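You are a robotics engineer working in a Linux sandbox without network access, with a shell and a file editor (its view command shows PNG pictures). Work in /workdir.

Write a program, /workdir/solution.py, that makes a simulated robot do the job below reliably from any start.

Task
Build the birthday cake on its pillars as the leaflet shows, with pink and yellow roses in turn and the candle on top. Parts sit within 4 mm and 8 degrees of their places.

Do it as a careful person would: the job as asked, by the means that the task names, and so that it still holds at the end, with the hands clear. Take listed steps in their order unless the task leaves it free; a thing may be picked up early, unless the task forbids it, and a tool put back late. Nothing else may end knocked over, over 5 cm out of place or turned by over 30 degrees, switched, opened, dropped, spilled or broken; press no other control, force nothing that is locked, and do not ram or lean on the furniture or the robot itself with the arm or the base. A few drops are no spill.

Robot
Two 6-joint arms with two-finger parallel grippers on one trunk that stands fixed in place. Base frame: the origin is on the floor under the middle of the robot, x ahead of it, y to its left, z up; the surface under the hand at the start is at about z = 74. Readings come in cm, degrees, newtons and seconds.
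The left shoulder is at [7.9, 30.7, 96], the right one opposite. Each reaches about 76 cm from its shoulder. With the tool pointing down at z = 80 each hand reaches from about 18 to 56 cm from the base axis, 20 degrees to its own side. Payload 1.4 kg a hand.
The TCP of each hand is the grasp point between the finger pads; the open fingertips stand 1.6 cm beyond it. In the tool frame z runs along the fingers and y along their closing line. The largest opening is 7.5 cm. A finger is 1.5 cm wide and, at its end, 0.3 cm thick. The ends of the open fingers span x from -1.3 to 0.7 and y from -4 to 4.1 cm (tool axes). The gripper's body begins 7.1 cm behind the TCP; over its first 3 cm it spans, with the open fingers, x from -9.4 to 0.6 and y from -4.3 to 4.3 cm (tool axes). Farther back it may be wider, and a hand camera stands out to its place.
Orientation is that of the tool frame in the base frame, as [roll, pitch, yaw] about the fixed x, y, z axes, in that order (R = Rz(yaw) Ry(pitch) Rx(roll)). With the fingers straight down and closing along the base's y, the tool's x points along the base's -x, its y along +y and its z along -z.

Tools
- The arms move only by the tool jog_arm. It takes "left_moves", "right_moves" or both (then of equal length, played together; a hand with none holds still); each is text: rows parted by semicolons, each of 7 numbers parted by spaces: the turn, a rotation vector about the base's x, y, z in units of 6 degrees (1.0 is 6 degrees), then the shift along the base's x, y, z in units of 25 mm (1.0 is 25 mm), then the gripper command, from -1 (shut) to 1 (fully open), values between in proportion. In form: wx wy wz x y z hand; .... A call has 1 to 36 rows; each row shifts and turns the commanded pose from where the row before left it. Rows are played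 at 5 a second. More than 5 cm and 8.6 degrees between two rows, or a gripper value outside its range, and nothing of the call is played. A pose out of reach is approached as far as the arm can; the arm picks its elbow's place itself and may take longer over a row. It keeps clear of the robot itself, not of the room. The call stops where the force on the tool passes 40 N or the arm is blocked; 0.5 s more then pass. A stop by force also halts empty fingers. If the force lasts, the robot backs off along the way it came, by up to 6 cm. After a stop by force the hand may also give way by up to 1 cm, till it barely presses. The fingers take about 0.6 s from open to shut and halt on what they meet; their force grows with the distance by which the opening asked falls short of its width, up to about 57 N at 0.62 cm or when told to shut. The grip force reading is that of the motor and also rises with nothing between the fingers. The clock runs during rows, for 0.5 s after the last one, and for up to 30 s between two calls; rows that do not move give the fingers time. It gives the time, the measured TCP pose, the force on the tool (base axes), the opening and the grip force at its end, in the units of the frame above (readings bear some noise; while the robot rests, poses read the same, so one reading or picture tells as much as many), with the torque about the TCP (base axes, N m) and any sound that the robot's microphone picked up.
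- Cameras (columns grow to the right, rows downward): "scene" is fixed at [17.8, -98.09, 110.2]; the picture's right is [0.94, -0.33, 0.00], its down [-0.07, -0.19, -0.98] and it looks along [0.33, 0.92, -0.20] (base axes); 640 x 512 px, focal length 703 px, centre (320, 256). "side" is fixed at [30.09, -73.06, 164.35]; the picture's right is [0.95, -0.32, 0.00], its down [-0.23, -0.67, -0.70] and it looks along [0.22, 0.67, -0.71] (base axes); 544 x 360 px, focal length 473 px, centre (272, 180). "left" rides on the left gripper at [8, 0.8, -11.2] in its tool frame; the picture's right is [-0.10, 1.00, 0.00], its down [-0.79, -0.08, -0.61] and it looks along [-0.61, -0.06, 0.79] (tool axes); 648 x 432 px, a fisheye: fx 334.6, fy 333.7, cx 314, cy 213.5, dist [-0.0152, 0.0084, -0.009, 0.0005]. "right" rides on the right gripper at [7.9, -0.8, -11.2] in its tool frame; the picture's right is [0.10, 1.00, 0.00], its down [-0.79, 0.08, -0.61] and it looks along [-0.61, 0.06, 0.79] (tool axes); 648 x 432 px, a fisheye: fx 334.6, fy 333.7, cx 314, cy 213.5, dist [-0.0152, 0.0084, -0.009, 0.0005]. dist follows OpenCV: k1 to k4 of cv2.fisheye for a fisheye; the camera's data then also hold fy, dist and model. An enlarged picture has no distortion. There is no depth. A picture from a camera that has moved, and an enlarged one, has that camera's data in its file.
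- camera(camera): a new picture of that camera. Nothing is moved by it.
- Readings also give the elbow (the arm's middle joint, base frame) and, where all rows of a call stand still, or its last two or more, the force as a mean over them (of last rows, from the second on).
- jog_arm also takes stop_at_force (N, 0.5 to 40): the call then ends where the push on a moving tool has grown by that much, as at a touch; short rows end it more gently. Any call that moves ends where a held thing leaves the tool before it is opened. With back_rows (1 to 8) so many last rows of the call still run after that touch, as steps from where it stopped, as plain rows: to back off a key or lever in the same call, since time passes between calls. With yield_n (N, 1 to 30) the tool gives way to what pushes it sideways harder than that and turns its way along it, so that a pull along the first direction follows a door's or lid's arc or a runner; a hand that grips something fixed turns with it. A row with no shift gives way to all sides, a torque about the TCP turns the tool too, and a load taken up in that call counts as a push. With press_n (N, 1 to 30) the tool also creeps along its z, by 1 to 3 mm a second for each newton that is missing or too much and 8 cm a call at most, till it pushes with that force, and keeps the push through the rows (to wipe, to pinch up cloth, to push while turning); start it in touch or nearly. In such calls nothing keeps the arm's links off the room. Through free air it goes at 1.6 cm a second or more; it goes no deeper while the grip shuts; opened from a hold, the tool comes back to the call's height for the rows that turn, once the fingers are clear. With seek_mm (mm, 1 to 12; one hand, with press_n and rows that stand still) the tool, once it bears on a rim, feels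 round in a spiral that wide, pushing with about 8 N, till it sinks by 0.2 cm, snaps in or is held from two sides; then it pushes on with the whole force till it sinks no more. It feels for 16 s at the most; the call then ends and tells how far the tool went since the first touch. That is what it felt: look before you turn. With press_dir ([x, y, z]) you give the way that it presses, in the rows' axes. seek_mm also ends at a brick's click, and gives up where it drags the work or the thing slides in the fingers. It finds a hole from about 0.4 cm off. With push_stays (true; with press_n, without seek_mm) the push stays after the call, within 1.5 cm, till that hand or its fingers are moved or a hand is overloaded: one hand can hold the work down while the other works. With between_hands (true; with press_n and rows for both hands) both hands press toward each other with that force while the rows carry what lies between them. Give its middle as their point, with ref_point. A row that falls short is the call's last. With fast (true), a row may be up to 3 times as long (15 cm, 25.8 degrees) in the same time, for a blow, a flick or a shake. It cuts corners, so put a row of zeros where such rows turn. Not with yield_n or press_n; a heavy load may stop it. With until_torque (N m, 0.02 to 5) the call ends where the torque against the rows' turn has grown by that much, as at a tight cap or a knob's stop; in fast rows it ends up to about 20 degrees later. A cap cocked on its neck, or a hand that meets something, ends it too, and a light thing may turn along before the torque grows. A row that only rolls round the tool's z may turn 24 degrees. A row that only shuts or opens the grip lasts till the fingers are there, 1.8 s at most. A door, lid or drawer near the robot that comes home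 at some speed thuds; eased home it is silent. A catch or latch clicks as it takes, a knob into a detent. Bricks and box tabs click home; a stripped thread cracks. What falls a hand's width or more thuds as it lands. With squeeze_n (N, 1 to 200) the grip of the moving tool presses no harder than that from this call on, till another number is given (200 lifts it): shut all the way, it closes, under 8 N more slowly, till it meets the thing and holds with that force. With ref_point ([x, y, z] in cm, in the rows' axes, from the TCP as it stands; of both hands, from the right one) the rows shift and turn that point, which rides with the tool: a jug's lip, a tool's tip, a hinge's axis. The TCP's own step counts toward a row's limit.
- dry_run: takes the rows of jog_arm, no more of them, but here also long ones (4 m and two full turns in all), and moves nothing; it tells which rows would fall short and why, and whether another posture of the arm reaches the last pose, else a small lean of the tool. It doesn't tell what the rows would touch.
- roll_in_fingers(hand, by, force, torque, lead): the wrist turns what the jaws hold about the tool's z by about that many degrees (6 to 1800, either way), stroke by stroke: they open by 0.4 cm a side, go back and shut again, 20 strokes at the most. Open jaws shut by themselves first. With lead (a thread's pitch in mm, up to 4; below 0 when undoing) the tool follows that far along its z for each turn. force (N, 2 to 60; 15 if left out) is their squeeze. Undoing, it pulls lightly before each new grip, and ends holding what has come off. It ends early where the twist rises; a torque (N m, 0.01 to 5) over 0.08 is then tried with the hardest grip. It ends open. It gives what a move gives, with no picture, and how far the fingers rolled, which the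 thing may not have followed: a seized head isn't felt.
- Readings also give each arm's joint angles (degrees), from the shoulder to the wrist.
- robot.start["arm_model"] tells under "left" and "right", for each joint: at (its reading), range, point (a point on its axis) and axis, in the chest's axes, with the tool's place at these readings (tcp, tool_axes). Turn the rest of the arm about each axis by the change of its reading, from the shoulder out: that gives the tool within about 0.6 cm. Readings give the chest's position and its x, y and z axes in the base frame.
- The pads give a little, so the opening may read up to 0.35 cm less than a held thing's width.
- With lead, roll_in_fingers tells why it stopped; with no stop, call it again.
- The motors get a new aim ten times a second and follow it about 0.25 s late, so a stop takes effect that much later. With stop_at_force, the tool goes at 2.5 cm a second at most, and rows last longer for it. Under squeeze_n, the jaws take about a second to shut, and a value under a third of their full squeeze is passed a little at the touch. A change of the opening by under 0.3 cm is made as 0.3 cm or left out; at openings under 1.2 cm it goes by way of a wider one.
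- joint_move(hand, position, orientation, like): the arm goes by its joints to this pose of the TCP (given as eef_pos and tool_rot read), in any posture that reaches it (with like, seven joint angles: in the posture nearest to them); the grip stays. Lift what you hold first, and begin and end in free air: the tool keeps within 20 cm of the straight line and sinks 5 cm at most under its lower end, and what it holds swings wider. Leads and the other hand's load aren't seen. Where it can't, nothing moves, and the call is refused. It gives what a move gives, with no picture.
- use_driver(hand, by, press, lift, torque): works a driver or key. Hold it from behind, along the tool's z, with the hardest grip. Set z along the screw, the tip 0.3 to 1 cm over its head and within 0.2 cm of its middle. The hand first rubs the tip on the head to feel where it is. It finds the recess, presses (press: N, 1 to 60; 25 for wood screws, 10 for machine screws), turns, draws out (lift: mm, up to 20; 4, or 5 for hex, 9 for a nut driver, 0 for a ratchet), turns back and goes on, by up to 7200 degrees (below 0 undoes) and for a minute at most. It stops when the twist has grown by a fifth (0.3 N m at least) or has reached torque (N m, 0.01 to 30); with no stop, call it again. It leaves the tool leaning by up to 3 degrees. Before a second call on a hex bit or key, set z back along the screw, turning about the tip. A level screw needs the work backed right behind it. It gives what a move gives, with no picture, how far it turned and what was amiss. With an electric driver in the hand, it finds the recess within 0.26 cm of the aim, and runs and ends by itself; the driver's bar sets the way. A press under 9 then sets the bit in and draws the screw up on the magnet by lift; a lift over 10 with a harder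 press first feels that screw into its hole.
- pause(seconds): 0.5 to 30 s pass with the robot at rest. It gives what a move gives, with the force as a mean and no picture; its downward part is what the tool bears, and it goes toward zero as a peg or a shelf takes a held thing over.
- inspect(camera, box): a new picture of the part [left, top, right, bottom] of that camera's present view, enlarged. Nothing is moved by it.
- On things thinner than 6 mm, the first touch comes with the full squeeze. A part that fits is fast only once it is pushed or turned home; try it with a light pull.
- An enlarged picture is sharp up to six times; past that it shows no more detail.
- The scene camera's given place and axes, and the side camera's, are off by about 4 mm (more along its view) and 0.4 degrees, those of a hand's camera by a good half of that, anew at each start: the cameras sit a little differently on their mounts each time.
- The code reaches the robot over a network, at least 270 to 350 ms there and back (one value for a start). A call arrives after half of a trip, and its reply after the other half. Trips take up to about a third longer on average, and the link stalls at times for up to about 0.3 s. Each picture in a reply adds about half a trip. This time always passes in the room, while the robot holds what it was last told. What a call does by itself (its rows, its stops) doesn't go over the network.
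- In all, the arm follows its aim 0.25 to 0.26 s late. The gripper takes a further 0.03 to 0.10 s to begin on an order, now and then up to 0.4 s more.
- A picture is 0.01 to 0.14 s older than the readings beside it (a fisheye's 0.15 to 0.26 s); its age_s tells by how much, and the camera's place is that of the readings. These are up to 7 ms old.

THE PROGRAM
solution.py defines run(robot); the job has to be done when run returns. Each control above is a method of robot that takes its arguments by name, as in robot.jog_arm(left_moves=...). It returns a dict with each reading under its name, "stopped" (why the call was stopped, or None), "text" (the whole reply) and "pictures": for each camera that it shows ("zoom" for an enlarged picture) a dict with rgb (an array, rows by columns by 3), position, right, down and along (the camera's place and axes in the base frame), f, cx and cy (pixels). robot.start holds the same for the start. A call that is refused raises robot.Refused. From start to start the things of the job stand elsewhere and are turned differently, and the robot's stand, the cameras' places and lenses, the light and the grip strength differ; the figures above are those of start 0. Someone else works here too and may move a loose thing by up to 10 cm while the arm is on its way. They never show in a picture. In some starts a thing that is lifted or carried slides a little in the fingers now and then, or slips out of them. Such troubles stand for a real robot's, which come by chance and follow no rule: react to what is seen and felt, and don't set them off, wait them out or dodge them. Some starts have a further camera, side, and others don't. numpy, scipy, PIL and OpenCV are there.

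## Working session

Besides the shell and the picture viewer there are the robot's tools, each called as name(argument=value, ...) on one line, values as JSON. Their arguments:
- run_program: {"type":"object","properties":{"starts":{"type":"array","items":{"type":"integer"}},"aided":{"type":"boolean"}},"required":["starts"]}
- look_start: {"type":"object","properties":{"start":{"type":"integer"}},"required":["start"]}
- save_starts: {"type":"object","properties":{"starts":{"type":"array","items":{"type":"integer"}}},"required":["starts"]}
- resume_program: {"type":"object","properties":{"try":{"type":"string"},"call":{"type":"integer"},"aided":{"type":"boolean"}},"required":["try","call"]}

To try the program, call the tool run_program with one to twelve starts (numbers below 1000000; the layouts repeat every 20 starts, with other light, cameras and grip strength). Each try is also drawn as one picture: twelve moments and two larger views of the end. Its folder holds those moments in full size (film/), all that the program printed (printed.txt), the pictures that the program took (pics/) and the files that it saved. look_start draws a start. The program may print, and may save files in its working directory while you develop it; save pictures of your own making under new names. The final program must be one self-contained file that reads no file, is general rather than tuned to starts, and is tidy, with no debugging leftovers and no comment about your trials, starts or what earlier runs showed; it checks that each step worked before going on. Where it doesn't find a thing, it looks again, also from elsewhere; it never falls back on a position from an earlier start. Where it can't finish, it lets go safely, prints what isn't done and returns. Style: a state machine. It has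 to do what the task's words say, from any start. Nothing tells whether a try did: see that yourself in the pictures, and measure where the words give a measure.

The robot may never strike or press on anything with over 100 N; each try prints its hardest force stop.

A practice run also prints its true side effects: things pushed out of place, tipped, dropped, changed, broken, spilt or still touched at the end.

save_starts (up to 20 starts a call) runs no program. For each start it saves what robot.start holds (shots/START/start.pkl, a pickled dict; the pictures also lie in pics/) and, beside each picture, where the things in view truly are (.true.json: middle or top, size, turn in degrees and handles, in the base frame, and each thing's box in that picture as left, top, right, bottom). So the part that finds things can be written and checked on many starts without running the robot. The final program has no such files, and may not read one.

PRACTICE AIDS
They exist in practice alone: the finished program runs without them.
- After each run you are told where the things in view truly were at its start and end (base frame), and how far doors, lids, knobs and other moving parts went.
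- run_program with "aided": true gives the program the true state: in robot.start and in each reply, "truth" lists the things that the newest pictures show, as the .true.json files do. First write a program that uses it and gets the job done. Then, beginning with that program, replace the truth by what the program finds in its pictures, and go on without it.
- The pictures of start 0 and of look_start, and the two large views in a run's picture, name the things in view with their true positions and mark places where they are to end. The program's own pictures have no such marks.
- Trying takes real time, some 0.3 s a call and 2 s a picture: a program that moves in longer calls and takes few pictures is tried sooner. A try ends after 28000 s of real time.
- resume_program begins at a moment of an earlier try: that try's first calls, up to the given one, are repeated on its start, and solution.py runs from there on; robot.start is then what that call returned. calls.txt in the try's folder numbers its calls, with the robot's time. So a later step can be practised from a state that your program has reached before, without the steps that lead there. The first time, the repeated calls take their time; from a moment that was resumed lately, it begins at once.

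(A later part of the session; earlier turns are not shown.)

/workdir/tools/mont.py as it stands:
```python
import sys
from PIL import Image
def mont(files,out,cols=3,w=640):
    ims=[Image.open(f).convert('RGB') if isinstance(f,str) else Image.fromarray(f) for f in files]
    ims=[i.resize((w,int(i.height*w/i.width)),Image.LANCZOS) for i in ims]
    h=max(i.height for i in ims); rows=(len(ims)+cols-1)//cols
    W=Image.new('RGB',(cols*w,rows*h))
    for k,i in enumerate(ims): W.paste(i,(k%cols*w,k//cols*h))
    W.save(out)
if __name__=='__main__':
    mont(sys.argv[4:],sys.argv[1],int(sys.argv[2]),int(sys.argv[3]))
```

```bash
cd /workdir; d=$(ls -d runs/*|tail -1); cat $d/printed.txt; ls $d/pics | grep png; python3 tools/mont.py /tmp/m.png 2 900 $(ls $d/pics/*.png | tail -4)
```

```text
want (50, -8, 100) [-180.   35. -165.]
2.3 [49.92, -8.03, 99.97] [179.7, 34.7, -165.2] [-2.0, -1.1, 0.1] [28.0, 27.4, 0.0, 69.9, 48.6, 97.2, 10.9] None []
time_s: 2.3
left_eef_pos: [29.41, 41.06, 99.06]
left_tool_rot: [179.3, 0.1, -179.9]
left_contact_force: [0.4, -0.2, 0.4]
left_torque: [0.01, -0.02, 0.0]
left_gripper_width: 7.5
left_grasp_force: 0.0
left_joint angles: [-21.3, 5.6, 0.0, 96.3, 77.8, 90.6, -21.2]
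left_elbow: [10.3, 31.7, 122.31]
right_eef_pos: [49.92, -8.03, 99.97]
right_tool_rot: [179.7, 34.7, -165.2]
right_contact_force: [-2.0, -1.1, 0.1]
right_torque: [0.02, 0.04, 0.01]
right_gripper_width: 7.5
right_grasp_force: 0.1
right_joint angles: [28.0, 27.4, 0.0, 69.9, 48.6, 97.2, 10.9]
right_elbow: [18.5, -23.29, 119.41]
right joints allow a turn about the tool's z of: [110.0, -130.0]
chest position: [-0.01, 0.01, 96.0]
chest axes: [[1.0, 0.0, 0.0], [0.0, 1.0, 0.0], [0.0, 0.0, 1.0]]
taken ['stopped', 'text', 'taken', 'pictures']
301.1056400701345 188.17540656169865 169.07738226738874 1.62 times; it has an f, cx and cy of its own ['stopped', 'text', '1.62 times; it has an f, cx and cy of its own', 'pictures'] {'position': array([ 37.6 , -12.15, 104.66]), 'right': array([-0.3347,  0.9409, -0.053 ]), 'down': array([0.2682, 0.149 , 0.9518]), 'along': array([ 0.9033,  0.3043, -0.3022]), 'f': 542.0, 'cx': 354.3, 'cy': 378.4, 'age_s': 0.226, 'rgb': (648, 648, 3)}
235.58702852180735 116.54477153055372 51.322657670568226 5.51 times; it has an f, cx and cy of its own ['stopped', 'text', '5.51 times; it has an f, cx and cy of its own', 'pictures'] {'position': array([ 37.6 , -12.15, 104.66]), 'right': array([-0.3347,  0.9409, -0.053 ]), 'down': array([0.2682, 0.149 , 0.9518]), 'along': array([ 0.9033,  0.3043, -0.3022]), 'f': 1845.3, 'cx': 804.5, 'cy': 910.0, 'age_s': 0.222, 'rgb': (648, 648, 3)}
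400.7864850281588 31.205611922116873 100.01515452167104 2.41 times; it has an f, cx and cy of its own ['stopped', 'text', '2.41 times; it has an f, cx and cy of its own', 'pictures'] {'position': array([ 37.6 , -12.15, 104.66]), 'right': array([-0.3347,  0.9409, -0.053 ]), 'down': array([0.2682, 0.149 , 0.9518]), 'along': array([ 0.9033,  0.3043, -0.3022]), 'f': 804.9, 'cx': 39.4, 'cy': 820.8, 'age_s': 0.217, 'rgb': (648, 648, 3)}
(0, 0, 0) 5.1 [49.96, -7.99, 99.96] [179.7, 34.8, -165.2] [-0.4, -0.4, 0.2] [28.0, 27.5, 0.0, 69.7, 48.6, 97.2, 10.9] None []
(0, 0, 0) 6.1 [49.96, -7.99, 99.96] [179.7, 34.8, -165.2] [-1.2, -0.4, -0.3] [28.0, 27.5, 0.0, 69.7, 48.6, 97.2, 10.9] None []
(0, 0.1, 0) 7.1 [49.96, -7.85, 100.09] [179.7, 35.0, -165.1] [-2.0, -1.8, -1.3] [28.2, 27.6, 0.0, 69.5, 48.7, 97.3, 11.0] None []
(0, 0.1, 0) 8.2 [49.9, -7.69, 100.0] [179.8, 34.9, -164.9] [-0.1, -0.2, 0.0] [28.4, 27.7, 0.0, 69.5, 48.7, 97.4, 11.0] None []
(0, 0.1, 0) 9.1 [49.95, -7.53, 99.97] [179.8, 34.9, -164.8] [-0.5, -0.3, 0.1] [28.6, 27.9, 0.0, 69.2, 48.7, 97.5, 11.1] None []
(0, 0.1, 0) 10.1 [49.92, -7.49, 100.0] [179.8, 34.9, -164.8] [-1.9, -0.6, 1.0] [28.7, 27.9, 0.0, 69.2, 48.7, 97.5, 11.1] None []
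(0, 0.1, 0) 11.1 [49.91, -7.39, 100.04] [179.7, 35.0, -164.8] [-1.4, -0.6, -0.7] [28.8, 27.9, 0.0, 69.1, 48.7, 97.5, 11.2] None []
(0, 0.3, 0) 12.2 [49.95, -7.07, 100.03] [179.8, 35.0, -164.9] [-1.0, -1.0, -1.8] [29.1, 28.4, 0.0, 68.4, 49.0, 97.8, 11.5] None []
(0, 0.3, 0) 13.2 [50.03, -6.8, 99.98] [179.8, 35.0, -164.9] [-2.6, -0.6, -1.6] [29.4, 29.0, 0.0, 67.5, 49.3, 97.9, 11.8] None []
(0, -0.3, 0) 14.2 [49.94, -7.06, 99.83] [179.9, 34.7, -165.0] [1.1, 1.4, -0.1] [29.2, 28.7, 0.0, 68.2, 49.1, 97.9, 11.7] None []
(0, -0.3, 0) 15.2 [49.83, -7.35, 99.83] [-180.0, 34.7, -165.1] [1.7, 0.9, 1.2] [29.0, 28.1, 0.0, 69.1, 48.9, 97.9, 11.6] None []
(0, -0.3, 0) 16.1 [49.88, -7.75, 99.82] [180.0, 34.6, -165.1] [0.8, 0.9, 1.2] [28.5, 27.8, 0.0, 69.6, 48.7, 97.7, 11.3] None []
(0, -0.3, 0) 17.2 [49.88, -8.05, 99.83] [-180.0, 34.7, -165.1] [1.3, 0.5, 0.6] [28.1, 27.5, 0.0, 70.0, 48.6, 97.5, 11.0] None []
(0, 0, 0.3) 18.2 [49.99, -7.99, 100.42] [-180.0, 35.1, -165.2] [0.7, 0.6, 0.6] [28.2, 27.5, 0.0, 68.8, 49.3, 97.6, 11.0] None []
(0, 0, 0.3) 19.2 [50.05, -7.96, 100.63] [179.9, 35.1, -165.2] [-1.2, -1.2, -0.9] [28.1, 27.7, 0.0, 68.1, 49.8, 97.5, 11.0] None []
(0, 0, 0.3) 20.2 [50.07, -8.02, 100.96] [179.9, 35.1, -165.2] [-2.6, -1.4, -1.4] [28.1, 27.8, 0.0, 67.1, 50.7, 97.5, 10.9] None []
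(0, 0, -0.3) 21.3 [49.94, -8.11, 100.55] [-180.0, 34.8, -165.1] [1.6, 1.0, 1.1] [28.1, 27.6, 0.0, 68.3, 50.0, 97.5, 10.9] None []
(0, 0, -0.3) 22.4 [49.94, -8.13, 100.26] [-180.0, 34.8, -165.1] [2.2, 1.2, 0.8] [28.0, 27.6, 0.0, 69.0, 49.4, 97.5, 10.9] None []
(0, 0, -0.3) 23.4 [49.95, -8.07, 99.93] [-179.9, 34.7, -165.1] [1.7, 0.2, 1.0] [28.1, 27.6, 0.0, 69.7, 48.8, 97.5, 10.9] None []
(0, 0, -0.3) 24.4 [49.95, -8.1, 99.69] [-180.0, 34.7, -165.1] [0.9, 1.1, 1.1] [28.0, 27.4, 0.0, 70.6, 48.0, 97.5, 10.9] None []
(0, 0, -0.3) 25.4 [49.96, -8.04, 99.37] [-179.9, 34.7, -165.1] [1.0, 0.7, 0.1] [28.1, 27.4, 0.0, 71.3, 47.3, 97.5, 10.9] None []
(0.3, 0, 0) 26.4 [50.25, -8.07, 99.48] [-180.0, 35.0, -165.1] [1.2, 0.1, -0.1] [27.9, 27.8, 0.0, 70.4, 47.4, 97.4, 10.7] None []
(0.3, 0, 0) 27.5 [50.63, -8.05, 99.42] [-180.0, 35.1, -165.2] [-1.7, -0.2, -0.6] [27.7, 28.6, 0.0, 69.5, 47.6, 97.3, 10.6] None []
(0.3, 0, 0) 28.4 [50.96, -8.02, 99.42] [-180.0, 35.1, -165.2] [-2.2, -0.7, -0.5] [27.6, 29.3, 0.0, 68.5, 47.8, 97.3, 10.5] None []
(-0.3, 0, 0) 29.5 [50.59, -8.08, 99.24] [-179.9, 34.7, -165.0] [1.3, 1.0, 0.4] [27.7, 28.8, 0.0, 69.5, 47.6, 97.3, 10.5] None []
(-0.3, 0, 0) 30.5 [50.31, -8.12, 99.27] [-179.9, 34.7, -164.9] [0.4, 0.3, 0.1] [27.8, 28.1, 0.0, 70.4, 47.4, 97.3, 10.5] None []
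(-0.3, 0, 0) 31.5 [49.93, -8.13, 99.31] [-179.9, 34.6, -164.8] [1.5, -0.1, -0.2] [28.0, 27.3, 0.0, 71.5, 47.2, 97.3, 10.6] None []
000_left.png
000_right.png
000_scene.png
000_side.png
002_right.png
003_zoom.png
004_zoom.png
005_zoom.png
```

View /tmp/m.png

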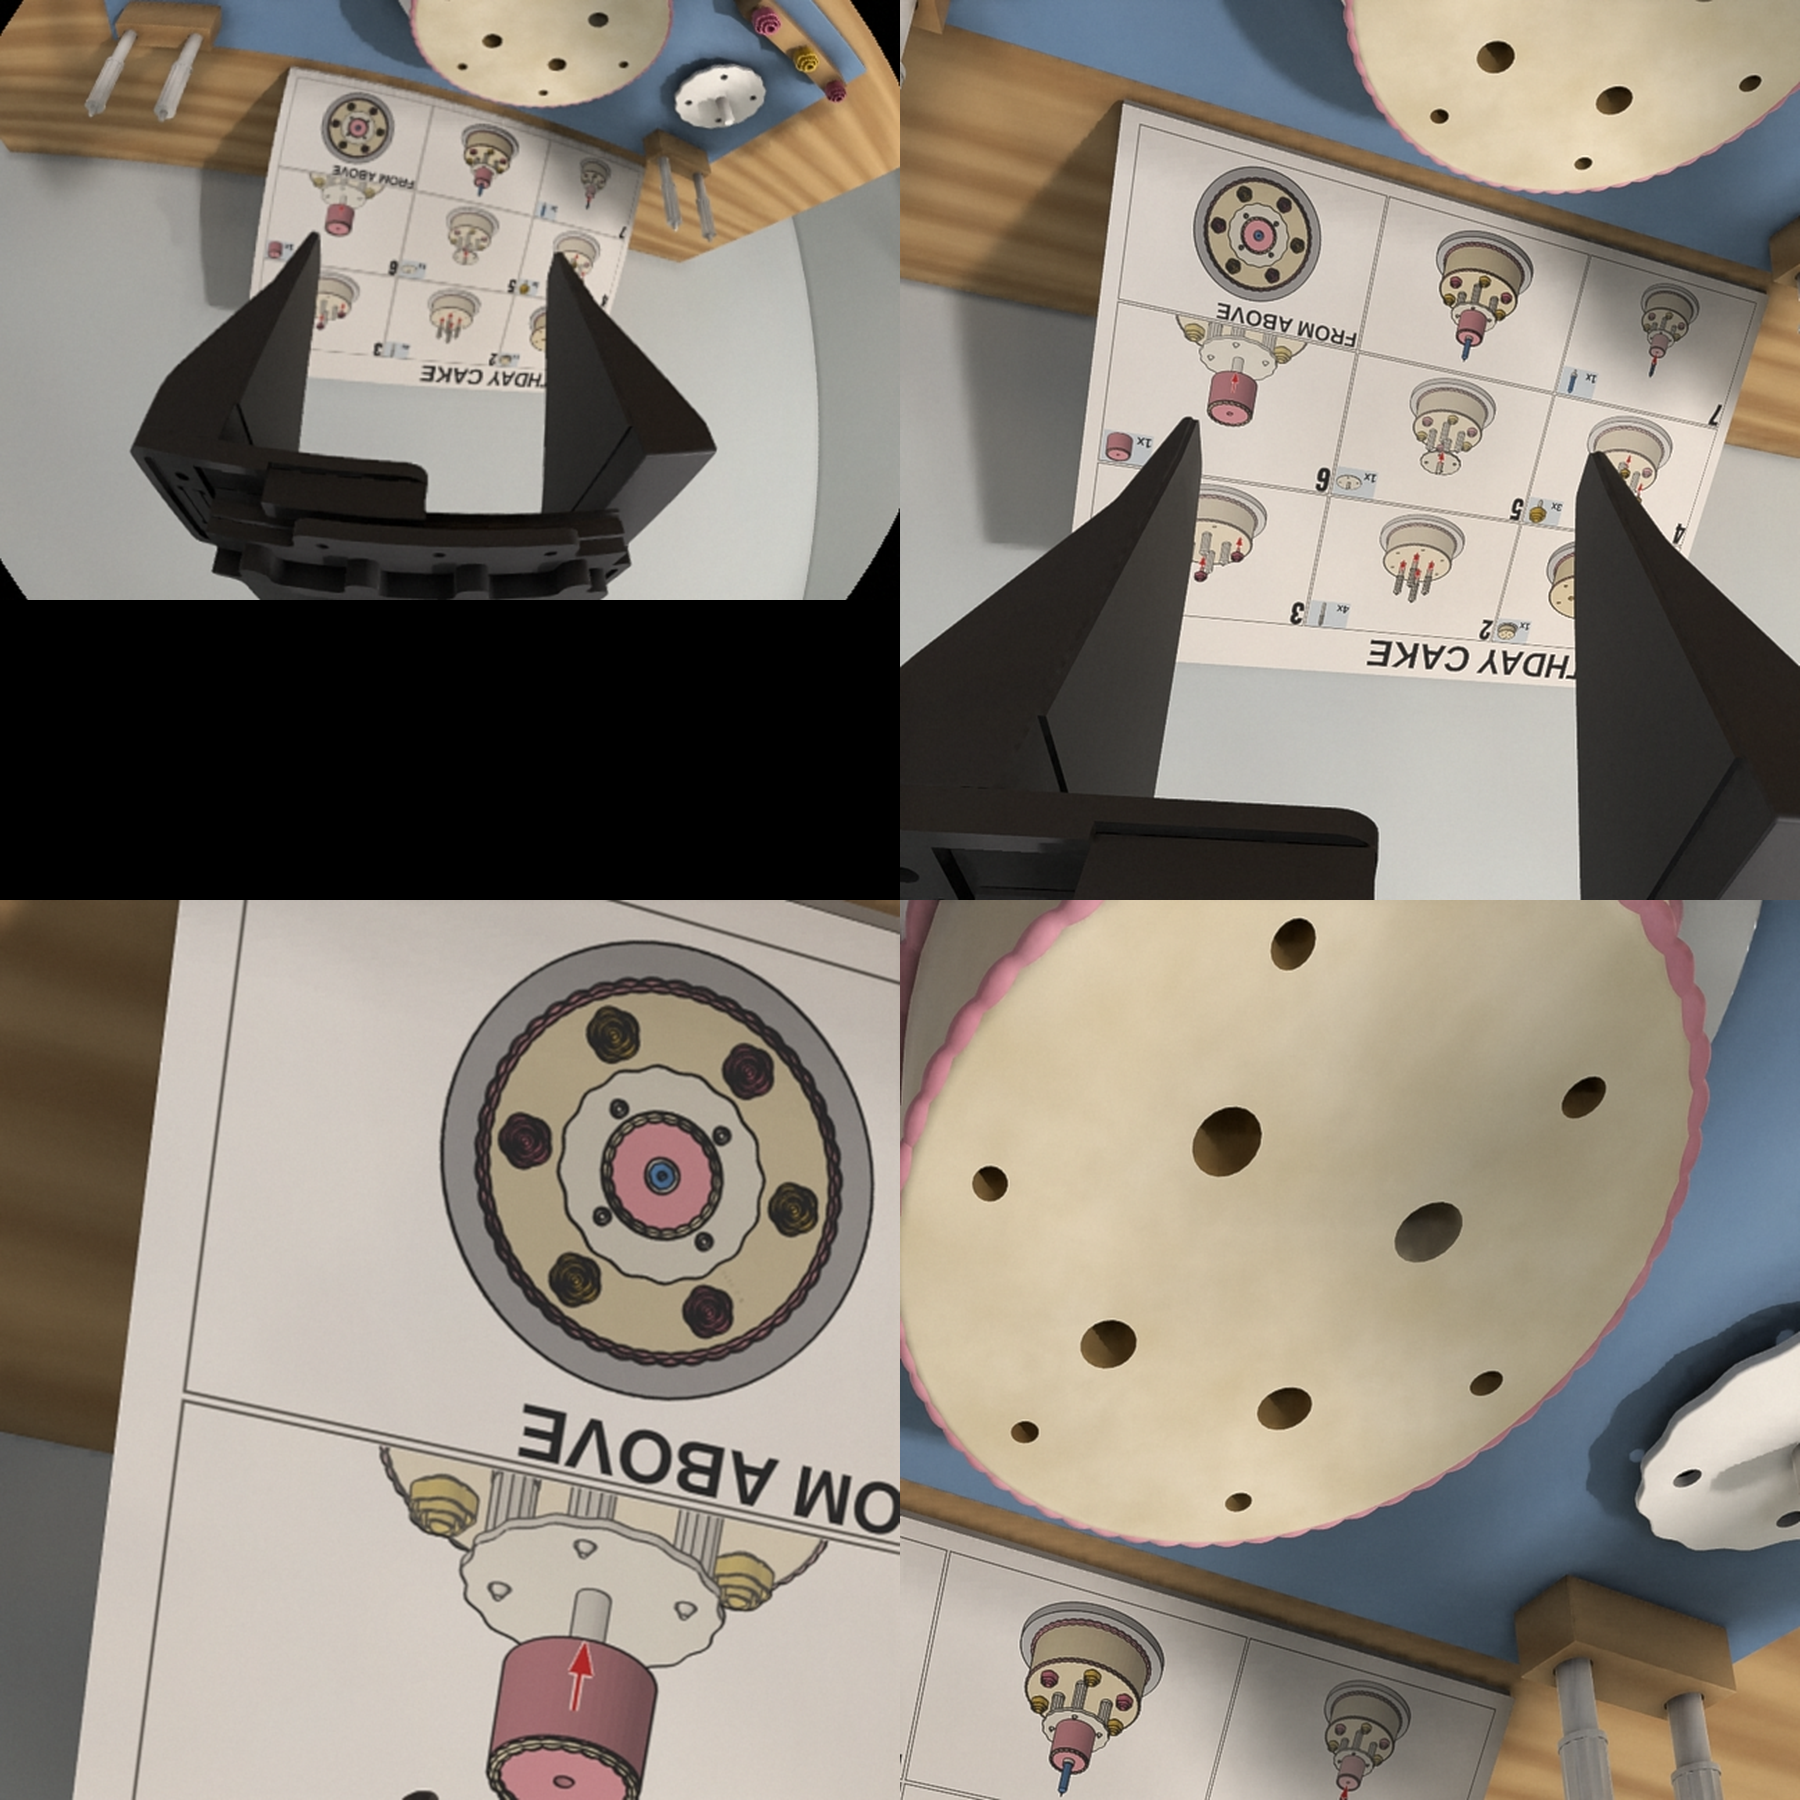

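```bash
cd /workdir; cat > tools/base.py <<'E'
import numpy as np, cv2, json, pickle, glob
from scipy.spatial.transform import Rotation as Rot
from scipy.optimize import least_squares
def loadpic(f):
    c=json.load(open(f[:-4]+'.json'));c={k:(np.array(v) if isinstance(v,list) else v) for k,v in c.items()}
    c['rgb']=cv2.imread(f)[...,::-1].copy();return c
def camT(c):
    T=np.eye(4);T[:3,:3]=Rot.from_matrix(np.array([c['right'],c['down'],c['along']]).T).as_matrix();T[:3,3]=c['position'];return T
def proj(c,P,T=None):
    T=camT(c) if T is None else T
    d=(np.atleast_2d(P)-T[:3,3])@T[:3,:3];x,y,z=d.T
    if 'dist' in c:
        r=np.hypot(x,y)+1e-9;t=np.arctan2(r,z);k=c['dist'];td=t*(1+k[0]*t**2+k[1]*t**4+k[2]*t**6+k[3]*t**8)
        return np.c_[c['cx']+c['f']*td*x/r,c['cy']+c['fy']*td*y/r]
    return np.c_[c['cx']+c['f']*x/z, c['cy']+c['f']*y/z]
def toolR(az,tilt):
    return Rot.from_euler('z',az,degrees=True)*Rot.from_euler('y',-tilt,degrees=True)*Rot.from_matrix(np.diag([-1.,1,-1]))
def holes(rgb):
    g=cv2.GaussianBlur(rgb[...,1].astype(np.float32),(0,0),.8)
    bg=cv2.morphologyEx(g,cv2.MORPH_CLOSE,np.ones((91,91),np.uint8))
    m=(g<.62*bg).astype(np.uint8);out=[]
    for c in cv2.findContours(m,cv2.RETR_LIST,cv2.CHAIN_APPROX_NONE)[0]:
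        if len(c)<16 or len(c)>400: continue
        (x,y),(a,b),t=cv2.fitEllipse(c)
        if abs(cv2.contourArea(c)/(np.pi*a*b/4+1e-6)-1)>.08 or a<3: continue
        for it in range(2):
            s=np.linspace(0,2*np.pi,48,endpoint=False);R=Rot.from_euler('z',t,degrees=True).as_matrix()[:2,:2]
            p=np.c_[a/2*np.cos(s),b/2*np.sin(s)]@R.T+[x,y];n=np.c_[b*np.cos(s),a*np.sin(s)]@R.T;n/=np.linalg.norm(n,axis=1)[:,None]
            o=np.arange(-2.5,2.6,.25);q=(p[:,None]+o[None,:,None]*n[:,None]).astype(np.float32)
            v=cv2.remap(g,q[...,0],q[...,1],cv2.INTER_CUBIC);d=np.maximum(np.gradient(v,axis=1),0)**3+1e-9
            e=p+n*((d*o).sum(1)/d.sum(1))[:,None]
            (x,y),(a,b),t=cv2.fitEllipse(e.astype(np.float32))
        q=(p+n*4).astype(np.float32);col=np.median(cv2.remap(rgb,q[None,:,0],q[None,:,1],cv2.INTER_LINEAR)[0],0)
        if col[0]>col[2]*1.1 and col[1]>.8*col[0] and np.abs(((e-p)*n).sum(1)).max()<1: out.append((np.array([x,y]),b,e))
    return out
E
cat > /tmp/a.py <<'E'
import sys;sys.path.insert(0,'tools')
from base import *
ang=np.radians([45,135,225,315,30,90,150,210,270,330])
for f in ['runs/003_start1/pics/005_zoom.png','runs/002_start1/pics/002_zoom.png','runs/002_start19/pics/002_zoom.png','runs/002_start19/pics/010_zoom.png']:
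    c=loadpic(f);H=holes(c['rgb']);T0=camT(c)
    r=np.array([3.6]*4+[6.4]*6);P=np.c_[53.3+r*np.cos(ang),r*np.sin(ang),82+0*r]
    uv=proj(c,P);C=np.array([h[0] for h in H])
    best=min(((np.sort(np.linalg.norm((uv+C[i]-uv[j])[None]-C[:,None],axis=2).min(1))[:8].sum(),i,j) for i in range(len(C)) for j in range(10)))
    D=np.linalg.norm((uv+C[best[1]]-uv[best[2]])[None]-C[:,None],axis=2);idx=D.argmin(1);ok=D.min(1)<40
    def back(x,e):
        R=Rot.from_rotvec(x[:3]).as_matrix()@T0[:3,:3];o=T0[:3,3]+x[3:6]
        d=np.c_[(e[:,0]+.5-c['cx'])/c['f'],(e[:,1]+.5-c['cy'])/c['f'],np.ones(len(e))]@R.T
        return (o+d*((82-o[2])/d[:,2])[:,None])[:,:2]-[53.3,0]
    def res(x):
        out=[x[3:6]/.4*.01]
        for h,j,k in zip(H,idx,ok):
            if k: out.append(np.linalg.norm(back(x,h[2])-x[6+(j>3)]*np.array([np.cos(ang[j]),np.sin(ang[j])]),axis=1)-x[8+(j>3)])
        return np.concatenate(out)
    s=least_squares(res,[0]*6+[3.6,6.4,.65,.35]);print(f,ok.sum(),np.degrees(s.x[:3]).round(2),s.x[3:].round(3),s.fun.std())
E
python3 /tmp/a.py
```

```text
runs/003_start1/pics/005_zoom.png 10 [ 1.66 -1.69  0.74] [-0.172  0.109 -0.332  3.392  6.295  0.635  0.347] 0.002823625371266617
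runs/002_start1/pics/002_zoom.png 10 [-0.2   0.23  0.1 ] [ 0.796  0.595 -0.332  3.36   6.232  0.613  0.326] 0.01062080742909512
runs/002_start19/pics/002_zoom.png 10 [-0.11 -0.06  0.14] [ 0.148 -0.151 -0.66   3.394  6.3    0.627  0.336] 0.007322809029783669
runs/002_start19/pics/010_zoom.png 10 [0.01 0.14 0.18] [ 0.066 -0.028 -0.234  3.386  6.287  0.609  0.316] 0.005120361164782492
```

save_starts(starts=[20,41,62,103,1004,20005,300006,999987])

```text
shots/20: start.pkl, pics/000_scene.true.json, pics/000_right.true.json, pics/000_left.true.json, pics/000_side.true.json
shots/41: start.pkl, pics/000_scene.true.json, pics/000_right.true.json, pics/000_left.true.json, pics/000_side.true.json
shots/62: start.pkl, pics/000_scene.true.json, pics/000_right.true.json, pics/000_left.true.json, pics/000_side.true.json
shots/103: start.pkl, pics/000_scene.true.json, pics/000_right.true.json, pics/000_left.true.json, pics/000_side.true.json
shots/1004: start.pkl, pics/000_scene.true.json, pics/000_right.true.json, pics/000_left.true.json, pics/000_side.true.json
shots/20005: start.pkl, pics/000_scene.true.json, pics/000_right.true.json, pics/000_left.true.json, pics/000_side.true.json
shots/300006: start.pkl, pics/000_scene.true.json, pics/000_right.true.json, pics/000_left.true.json, pics/000_side.true.json
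shots/999987: start.pkl, pics/000_scene.true.json, pics/000_right.true.json, pics/000_left.true.json, pics/000_side.true.json
```

```bash
cd /workdir; cat >> tools/base.py <<'E'
class Kin:
    J=[0,1,3,4,5,6]
    def __init__(s,start,h):
        m=start['arm_model'][h];s.at=np.array(m['at'])[s.J];s.pt=np.array(m['point'])[s.J]+[0,0,96];s.ax=np.array(m['axis'])[s.J];s.rng=np.array(m['range'])[s.J]
        s.T=np.eye(4);s.T[:3,:3]=np.array(m['tool_axes']).T;s.T[:3,3]=np.array(m['tcp'])+[0,0,96]
    def fk(s,q):
        T=np.eye(4)
        for p,a,d in zip(s.pt,s.ax,np.radians(q-s.at)):
            R=cv2.Rodrigues(a*d)[0];M=np.eye(4);M[:3,:3]=R;M[:3,3]=p-R@p;T=T@M
        return T@s.T
    def ik(s,p,R,q0=None):
        def f(q):
            T=s.fk(q);return np.r_[T[:3,3]-p,20*Rot.from_matrix(T[:3,:3]@R.T).as_rotvec()]
        r=least_squares(f,[20,40,70,30,90,0] if q0 is None else q0,bounds=(s.rng[:,0]-1e-3,s.rng[:,1]+1e-3));return r.x,np.linalg.norm(r.fun)
E
cat > /tmp/a.py <<'E'
import sys;sys.path.insert(0,'tools')
from base import *
np.set_printoptions(suppress=True,linewidth=200)
for s in [20,41,62,103,1004,20005,300006,999987]:
    t=json.load(open(f'shots/{s}/pics/000_scene.true.json'))['things'];print(s,[x['centre'] for x in t if 'tier' in x['name']],json.load(open(f'shots/{s}/pics/000_scene.json'))['position'],json.load(open(f'shots/{s}/pics/000_left.json'))['f'])
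K=Kin(pickle.load(open('shots/0/start.pkl','rb')),'right')
for p,azs in [((65.3,-23,84),[7]),((55.7,-2.4,85),[30]),((55.7,-2.4,94),[30]),((58.8,-3.15,84),[27,45,60,75,90]),((53.3,-6.3,84),[27,60]),((53.3,0,97),[32]),((45.3,-22.5,79),[0,10])]:
  for az in azs:
    print(p,az,end=': ')
    for t in [20,25,30,35,40,45,50]:
        q,e=K.ik(np.array(p),toolR(az,t).as_matrix());print(t,q[1:].round(0).astype(int) if e<.01 else '--',end=' ')
    print()
E
python3 /tmp/a.py
```

```text
20 [[55.3, 22.0, 77.5], [55.3, -19.0, 77.0]] [10.67, -75.44, 109.46] 334.6
41 [[55.3, 22.0, 77.5], [55.3, -19.0, 77.0]] [-24.4, 101.23, 126.91] 334.6
62 [[55.3, 22.0, 77.5], [55.3, -19.0, 77.0]] [10.69, -108.66, 127.34] 334.6
103 [[55.3, 22.0, 77.5], [55.3, -19.0, 77.0]] [16.04, -95.63, 109.62] 334.6
1004 [[55.3, 22.0, 77.5], [55.3, -19.0, 77.0]] [24.62, -110.75, 132.26] 334.6
20005 [[55.3, 22.0, 77.5], [55.3, -19.0, 77.0]] [11.68, -74.56, 113.48] 334.6
300006 [[55.3, 22.0, 77.5], [55.3, -19.0, 77.0]] [12.64, 67.46, 131.42] 334.6
999987 [[55.3, 22.0, 77.5], [55.3, -19.0, 77.0]] [15.36, -77.22, 111.38] 334.6
(65.3, -23, 84) 7: 20 -- 25 -- 30 [67 35 48 90  0] 35 [59 53 33 90  0] 40 [54 65 21 90  0] 45 [50 74 11 90  0] 50 [47 82  0 90  0] 
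(55.7, -2.4, 85) 30: 20 -- 25 [63 40 53 90 -1] 30 [55 56 39 89 -1] 35 [50 67 28 89 -1] 40 [46 77 17 89 -1] 45 [43 85  7 89 -1] 50 [41 92 -3 89 -1] 
(55.7, -2.4, 94) 30: 20 -- 25 -- 30 [58 29 63 89 -1] 35 [48 50 47 89 -1] 40 [42 63 35 89 -1] 45 [37 73 25 89 -1] 50 [34 82 14 89 -1] 
(58.8, -3.15, 84) 27: 20 -- 25 -- 30 [64 40 45 90  0] 35 [57 56 32 90  0] 40 [52 67 20 90  0] 45 [49 76 10 90  0] 50 [46 84 -1 90  0] 
(58.8, -3.15, 84) 45: 20 -- 25 -- 30 [ 67  36  49  80 -17] 35 [ 59  53  35  79 -17] 40 [ 54  64  24  77 -16] 45 [ 50  73  13  75 -15] 50 [ 48  81   3  74 -14] 
(58.8, -3.15, 84) 60: 20 -- 25 -- 30 [ 77  14  64  73 -32] 35 [ 63  44  44  70 -31] 40 [ 58  56  33  67 -30] 45 [ 54  65  22  64 -29] 50 [ 51  73  13  61 -28] 
(58.8, -3.15, 84) 75: 20 -- 25 -- 30 -- 35 -- 40 [ 66  39  49  59 -46] 45 [ 61  50  39  55 -45] 50 [ 58  59  30  51 -44] 
(58.8, -3.15, 84) 90: 20 -- 25 -- 30 -- 35 -- 40 -- 45 -- 50 -- 
(53.3, -6.3, 84) 27: 20 [56 55 50 90  0] 25 [50 67 39 90  0] 30 [45 76 29 90  0] 35 [41 85 19 90  0] 40 [38 92  9 90  0] 45 [36 99  0 90  0] 50 [ 35 105 -10  90   0] 
(53.3, -6.3, 84) 60: 20 [ 58  50  55  79 -33] 25 [ 52  61  46  76 -33] 30 [ 48  70  37  73 -32] 35 [ 45  78  28  70 -32] 40 [ 42  85  20  67 -31] 45 [ 40  91  11  63 -30] 50 [ 39  97   3  60 -29] 
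(53.3, 0, 97) 32: 20 -- 25 -- 30 -- 35 [46 46 53 90  0] 40 [39 60 40 90  0] 45 [34 71 30 90  0] 50 [30 80 20 90  0] 
(45.3, -22.5, 79) 0: 20 [ 32 109  19  94  11] 25 [ 29 115  11  95  11] 30 [ 27 121   3  96  11] 35 [ 25 127  -6  97  10] 40 [ 24 132 -15  98  10] 45 [ 23 137 -24 100  10] 50 [ 24 141 -35 101   9] 
(45.3, -22.5, 79) 10: 20 [ 32 109  19  90   1] 25 [ 29 116  10  90   1] 30 [ 26 122   2  90   1] 35 [ 25 127  -7  91   1] 40 [ 24 133 -16  91   1] 45 [ 23 138 -26  91   1] 50 [ 24 142 -36  91   1] 
```

```bash
cd /workdir; cat > tools/probe_head.py <<'E'
import numpy as np, pickle
from scipy.spatial.transform import Rotation as Rot
def proj(c,p):
    d=np.array(p)-c['position']
    x,y,z=d@c['right'],d@c['down'],d@c['along']
    if 'dist' in c:
        r=np.hypot(x,y);t=np.arctan2(r,z);k=c['dist'];td=t*(1+k[0]*t**2+k[1]*t**4+k[2]*t**6+k[3]*t**8)
        return c['cx']+c['f']*td*x/r,c['cy']+c['fy']*td*y/r,np.linalg.norm(d)
    return c['cx']+c['f']*x/z, c['cy']+c['f']*y/z, z
def toolR(az,tilt):
    return Rot.from_euler('z',az,degrees=True)*Rot.from_euler('y',-tilt,degrees=True)*Rot.from_matrix(np.diag([-1.,1,-1]))
class P:
    def __init__(s,robot):
        s.r=robot;s.o=robot.start;s.log=[];s.f=open('log.txt','w')
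        s.cmd={h:(np.array(s.o[h+'_eef_pos']),Rot.from_euler('xyz',s.o[h+'_tool_rot'],degrees=True)) for h in ('left','right')};s.g={'left':1,'right':1}
        s.mount={h:{k:s.cmd[h][1].inv().apply(s.o['pictures'][h][k]-(s.cmd[h][0] if k=='position' else 0)) for k in ('position','right','down','along')} for h in s.cmd}
    def move(s,h,p=None,R=None,g=None,step=3,hold=1,**kw):
        p0,R0=s.cmd[h];p=p0 if p is None else np.array(p,float);R=R0 if R is None else R
        if g is not None:s.g[h]=g
        w=np.degrees((R*R0.inv()).as_rotvec());d=p-p0
        n=int(max(1,np.ceil(np.linalg.norm(w)/6),np.ceil(np.linalg.norm(d)/step)))
        row=' '.join('%.4f'%v for v in [*(w/6/n),*(d/2.5/n),s.g[h]])
        o=s.o=s.r.jog_arm(**{h+'_moves':';'.join([row]*n+['0 0 0 0 0 0 %.3f'%s.g[h]]*hold)},**kw);s.cmd[h]=(p,R)
        print(h,p.round(1),o['time_s'],(o[h+'_eef_pos']-p).round(2),o[h+'_contact_force'],o[h+'_gripper_width'],o[h+'_grasp_force'],o['stopped'] or '',[l for l in o['text'].split('\n') if not l.startswith(('left','right','chest','time'))],file=s.f,flush=True)
        if o['stopped']: s.cmd[h]=(np.array(o[h+'_eef_pos']),Rot.from_euler('xyz',o[h+'_tool_rot'],degrees=True))
    def cam(s,c):
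        d=dict(s.r.start['pictures'][c])
        if c in s.cmd:
            R=Rot.from_euler('xyz',s.o[c+'_tool_rot'],degrees=True)
            for k,v in s.mount[c].items(): d[k]=R.apply(v)+(s.o[c+'_eef_pos'] if k=='position' else 0)
        return d
    def pic(s,tag,c,p=None,r=None):
        if p is None: o=s.r.camera(camera=c);pic=o['pictures'][c]
        else:
            d=s.cam(c);u,v,z=proj(d,p);k=r*d['f']/z;H,W=d['rgb'].shape[:2]
            try:o=s.r.inspect(camera=c,box=[int(max(0,u-k)),int(max(0,v-k)),int(min(W,u+k)),int(min(H,v+k))]);pic=o['pictures']['zoom']
            except Exception as e: print(tag,c,e,file=s.f);return
        s.log.append(dict(tag=tag,cam=c,pic=pic,truth=o.get('truth'),read={k:v for k,v in s.o.items() if k not in('pictures','text')}))
    def save(s): pickle.dump(s.log,open('log.pkl','wb'))
def fwd(az): return np.array([np.cos(np.radians(az)),np.sin(np.radians(az)),0])
Z=np.array([0,0,1.])
E
cat tools/probe_head.py - > solution.py <<'E'
def run(robot):
    s=P(robot)
    s.move('right',(42,-25,95),toolR(10,38));s.move('left',(42,25,95),toolR(-10,38))
    for h in s.cmd: s.pic('home',h)
    s.pic('finger','scene',(41,-25,98),7)
    s.pic('fingertip','scene',(42,-25,95),3)
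    for name,h,p,az,lift,sq in [('pillar','right',(65.3,-23,84),7,4.5,20),('rose','right',(44.7,-22.5,79),0,4,10),('candle','right',(55.0,-29,80),0,4,10),('tier','right',(55.3,-19,78),-5,8,5),('plate','left',(54.9,22,78.4),-10,6,20)]:
        p=np.array(p);R=toolR(az,38)
        s.move(h,p*[1,1,0]+94*Z-3*fwd(az),R,g=1 if name=='tier' else .2)
        s.move(h,p+3*Z-3*fwd(az));s.pic(name+'_hover',h)
        s.move(h,p,step=1);s.pic(name+'_at',h);s.pic(name+'_at','scene',p,4)
        s.move(h,g=-1,hold=3,squeeze_n=sq);s.pic(name+'_shut',h)
        s.move(h,p+lift*Z,step=1);s.pic(name+'_up',h);s.pic(name+'_up',h,p+(lift-(3.5 if name=='pillar' else 1))*Z,6 if name in('pillar','plate') else 4);s.pic(name+'_up','scene',p+(lift-(3.5 if name=='pillar' else 1))*Z,6.5 if name=='pillar' else 4)
        s.move(h,p+.05*Z,step=.5);s.move(h,g=1 if name=='tier' else .2,hold=2);s.move(h,p+3*Z-3*fwd(az));s.move(h,p*[1,1,0]+94*Z-3*fwd(az))
    for h,sg in (('left',1),('right',-1)):
        for p,az,t in [((53,2,95),-30,38),((55.7,2.4,93),-30,38),((55.7,2.4,88),-30,38),((58.8,3,87),-60,40),((55,10,95),-70,35),((48,12,98),-45,20),((42,20,100),-20,10)]:
            s.move(h,np.array(p)*[1,sg,1],toolR(az*sg,t));s.pic('cake',h);s.pic('cake',h,(53.3,0,82),8)
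        s.move(h,(38,30*sg,99),toolR(0,10));s.pic('park',h)
    s.save()
E
```

```text
(no output)
```

run_program(starts=[1,19], aided=true)

```text
start 1: the program ran to its end; ended at 167 s after 132 calls; force stops 0; side effects: none; picture: runs/005_start1/film.png
truly, at the start (base frame, cm): cake pillar middle [65.3, 23.0, 80.4], turned -90.0 degrees; cake pillar middle [65.3, 29.0, 80.4], turned -90.0 degrees; cake pillar middle [65.3, -29.0, 80.4], turned -90.0 degrees; cake pillar middle [65.3, -23.0, 80.4], turned -90.0 degrees; pink sugar rose middle [45.3, 16.0, 76.8], turned -90.0 degrees; yellow sugar rose middle [45.3, 22.5, 76.8], turned -90.0 degrees; pink sugar rose middle [45.3, -22.5, 76.8], turned -90.0 degrees; yellow sugar rose middle [45.3, -16.0, 76.8], turned -90.0 degrees; pink sugar rose middle [45.3, 29.0, 76.8], turned -90.0 degrees; yellow sugar rose middle [45.3, -29.0, 76.8], turned -90.0 degrees; tier plate middle [55.3, 22.0, 77.5], turned -90.0 degrees; pink top tier middle [55.3, -19.0, 77.0], turned -90.0 degrees; blue candle middle [55.3, -29.0, 78.5], turned -90.0 degrees; iced cake middle [53.3, 0.0, 78.4], turned -90.0 degrees; blue work board middle [55.3, 0.0, 75.9], turned -90.0 degrees
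truly, at the end (base frame, cm): cake pillar middle [65.3, 23.0, 80.4], turned -90.0 degrees; cake pillar middle [65.3, 29.0, 80.4], turned -90.0 degrees; cake pillar middle [65.3, -29.0, 80.4], turned -90.0 degrees; cake pillar middle [65.3, -23.0, 80.4], turned -91.0 degrees; pink sugar rose middle [45.3, 16.0, 76.8], turned -90.0 degrees; yellow sugar rose middle [45.3, 22.5, 76.8], turned -90.0 degrees; pink sugar rose middle [45.4, -22.4, 76.8], turned -91.0 degrees; yellow sugar rose middle [45.3, -16.0, 76.8], turned -90.0 degrees; pink sugar rose middle [45.3, 29.0, 76.8], turned -90.0 degrees; yellow sugar rose middle [45.3, -29.0, 76.8], turned -90.0 degrees; tier plate middle [55.1, 22.1, 77.5], turned -90.0 degrees; pink top tier middle [55.1, -19.0, 77.0], turned -90.0 degrees; blue candle middle [55.3, -29.1, 78.5], turned -90.0 degrees; iced cake middle [53.3, 0.0, 78.4], turned -90.0 degrees; blue work board middle [55.3, 0.0, 75.9], turned -90.0 degrees

start 19: the program ran to its end; ended at 174 s after 132 calls; force stops 0; side effects: none; picture: runs/005_start19/film.png
truly, at the start (base frame, cm): cake pillar middle [65.3, 23.0, 80.4], turned -90.0 degrees; cake pillar middle [65.3, 29.0, 80.4], turned -90.0 degrees; cake pillar middle [65.3, -29.0, 80.4], turned -90.0 degrees; cake pillar middle [65.3, -23.0, 80.4], turned -90.0 degrees; pink sugar rose middle [45.3, 16.0, 76.8], turned -90.0 degrees; yellow sugar rose middle [45.3, 22.5, 76.8], turned -90.0 degrees; pink sugar rose middle [45.3, -22.5, 76.8], turned -90.0 degrees; yellow sugar rose middle [45.3, -16.0, 76.8], turned -90.0 degrees; pink sugar rose middle [45.3, 29.0, 76.8], turned -90.0 degrees; yellow sugar rose middle [45.3, -29.0, 76.8], turned -90.0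 degrees; tier plate middle [55.3, 22.0, 77.5], turned -90.0 degrees; pink top tier middle [55.3, -19.0, 77.0], turned -90.0 degrees; blue candle middle [55.3, -29.0, 78.5], turned -90.0 degrees; iced cake middle [53.3, 0.0, 78.4], turned -90.0 degrees; blue work board middle [55.3, 0.0, 75.9], turned -90.0 degrees
truly, at the end (base frame, cm): cake pillar middle [65.3, 23.0, 80.4], turned -90.0 degrees; cake pillar middle [65.3, 29.0, 80.4], turned -90.0 degrees; cake pillar middle [65.3, -29.0, 80.4], turned -90.0 degrees; cake pillar middle [65.3, -23.0, 80.4], turned -91.0 degrees; pink sugar rose middle [45.3, 16.0, 76.8], turned -90.0 degrees; yellow sugar rose middle [45.3, 22.5, 76.8], turned -90.0 degrees; pink sugar rose middle [45.3, -22.6, 76.8], turned -91.0 degrees; yellow sugar rose middle [45.3, -16.0, 76.8], turned -90.0 degrees; pink sugar rose middle [45.3, 29.0, 76.8], turned -90.0 degrees; yellow sugar rose middle [45.3, -29.0, 76.8], turned -90.0 degrees; tier plate middle [55.2, 22.1, 77.5], turned -90.0 degrees; pink top tier middle [55.1, -19.3, 77.0], turned -90.0 degrees; blue candle middle [55.3, -29.0, 78.5], turned -82.0 degrees; iced cake middle [53.3, 0.0, 78.4], turned -90.0 degrees; blue work board middle [55.3, 0.0, 75.9], turned -90.0 degrees
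```

```bash
cd /workdir; grep -n -E "\] [0-6]\.[0-9]+ [1-9]" runs/005_start1/log.txt | head -16; cat > /tmp/a.py <<'E'
import sys;sys.path.insert(0,'tools')
from base import *
from mont import mont
L=pickle.load(open('runs/005_start1/log.pkl','rb'));M=pickle.load(open('runs/005_start19/log.pkl','rb'))
g=lambda L,t,c:[l['pic']['rgb'] if c=='scene' else l['pic']['rgb'][::-1,::-1] for l in L if l['tag']==t and l['cam']==c]
mont(g(L,'finger','scene')+g(L,'fingertip','scene')+g(L,'pillar_up','scene')+g(L,'rose_up','scene')+g(L,'candle_up','scene')+g(M,'plate_up','scene'),'/tmp/m.png',3,600)
mont([g(L,n+'_up','left' if n=='plate' else 'right')[0] for n in ['pillar','rose','candle','tier','plate']]+g(L,'rose_hover','right')+g(L,'cake','right')[1:4],'/tmp/m2.png',3,560)
print(L[8]['truth'][:1] if isinstance(L[8]['truth'],list) else L[8]['truth'])
E
python3 /tmp/a.py
```

```text
6:right [ 65.3 -23.   84. ] 17.9 [-0.12 -0.08  0.21] [-0.9, 0.1, -0.1] 1.5 16.8  []
7:right [ 65.3 -23.   88.5] 20.3 [ 0.01  0.04 -0.19] [0.5, 0.7, -0.9] 1.5 16.6  []
8:right [ 65.3 -23.   84. ] 24.5 [-0.03 -0.1   0.13] [-0.3, 0.5, 0.0] 1.47 16.1  []
15:right [ 44.7 -22.5  79. ] 41.3 [ 0.1  -0.18  0.33] [-1.2, -0.6, 1.8] 0.0 30.9  []
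16:right [ 44.7 -22.5  83. ] 43.6 [ 0.   -0.09 -0.03] [0.2, -0.7, -0.5] 0.0 30.8  []
17:right [ 44.7 -22.5  79. ] 47.6 [-0.01 -0.13  0.32] [0.1, -0.8, 0.3] 0.0 31.1  []
24:right [ 55. -29.  80.] 63.5 [-0.06 -0.17  0.1 ] [-0.1, -0.3, 0.3] 1.11 20.3  []
25:right [ 55. -29.  84.] 65.9 [-0.14 -0.15 -0.05] [0.4, 0.3, -0.6] 1.11 19.6  []
26:right [ 55. -29.  80.] 69.9 [-0.15 -0.13  0.09] [-0.9, -0.2, 0.3] 1.11 19.6  []
33:right [ 55.3 -19.   78. ] 85.5 [-0.02 -0.11  0.18] [-0.8, -0.6, 0.0] 5.31 8.7  []
34:right [ 55.3 -19.   86. ] 88.6 [-0.08 -0.04 -0.18] [1.3, -0.2, -1.5] 5.31 9.0  []
35:right [ 55.3 -19.   78. ] 94.2 [-0.18  0.02  0.09] [-1.7, 0.0, 2.7] 5.31 8.0  []
42:left [54.9 22.  78.4] 110.5 [ 0.15 -0.11  0.11] [0.6, -0.2, 2.2] 1.14 18.4  []
43:left [54.9 22.  84.4] 113.2 [-0.08  0.14 -0.27] [-0.8, 0.3, -2.1] 1.14 18.1  []
44:left [54.9 22.  78.4] 117.9 [-0.07  0.    0.14] [0.1, -0.3, 0.4] 1.14 18.4  []
[{'name': 'cake pillar', 'centre': [65.3, 23.0, 80.4], 'size': [1.6, 1.6, 11.3], 'yaw': -90.0, 'tilt': 0, 'foot_top_z': [74.8, 86.1]}]
```

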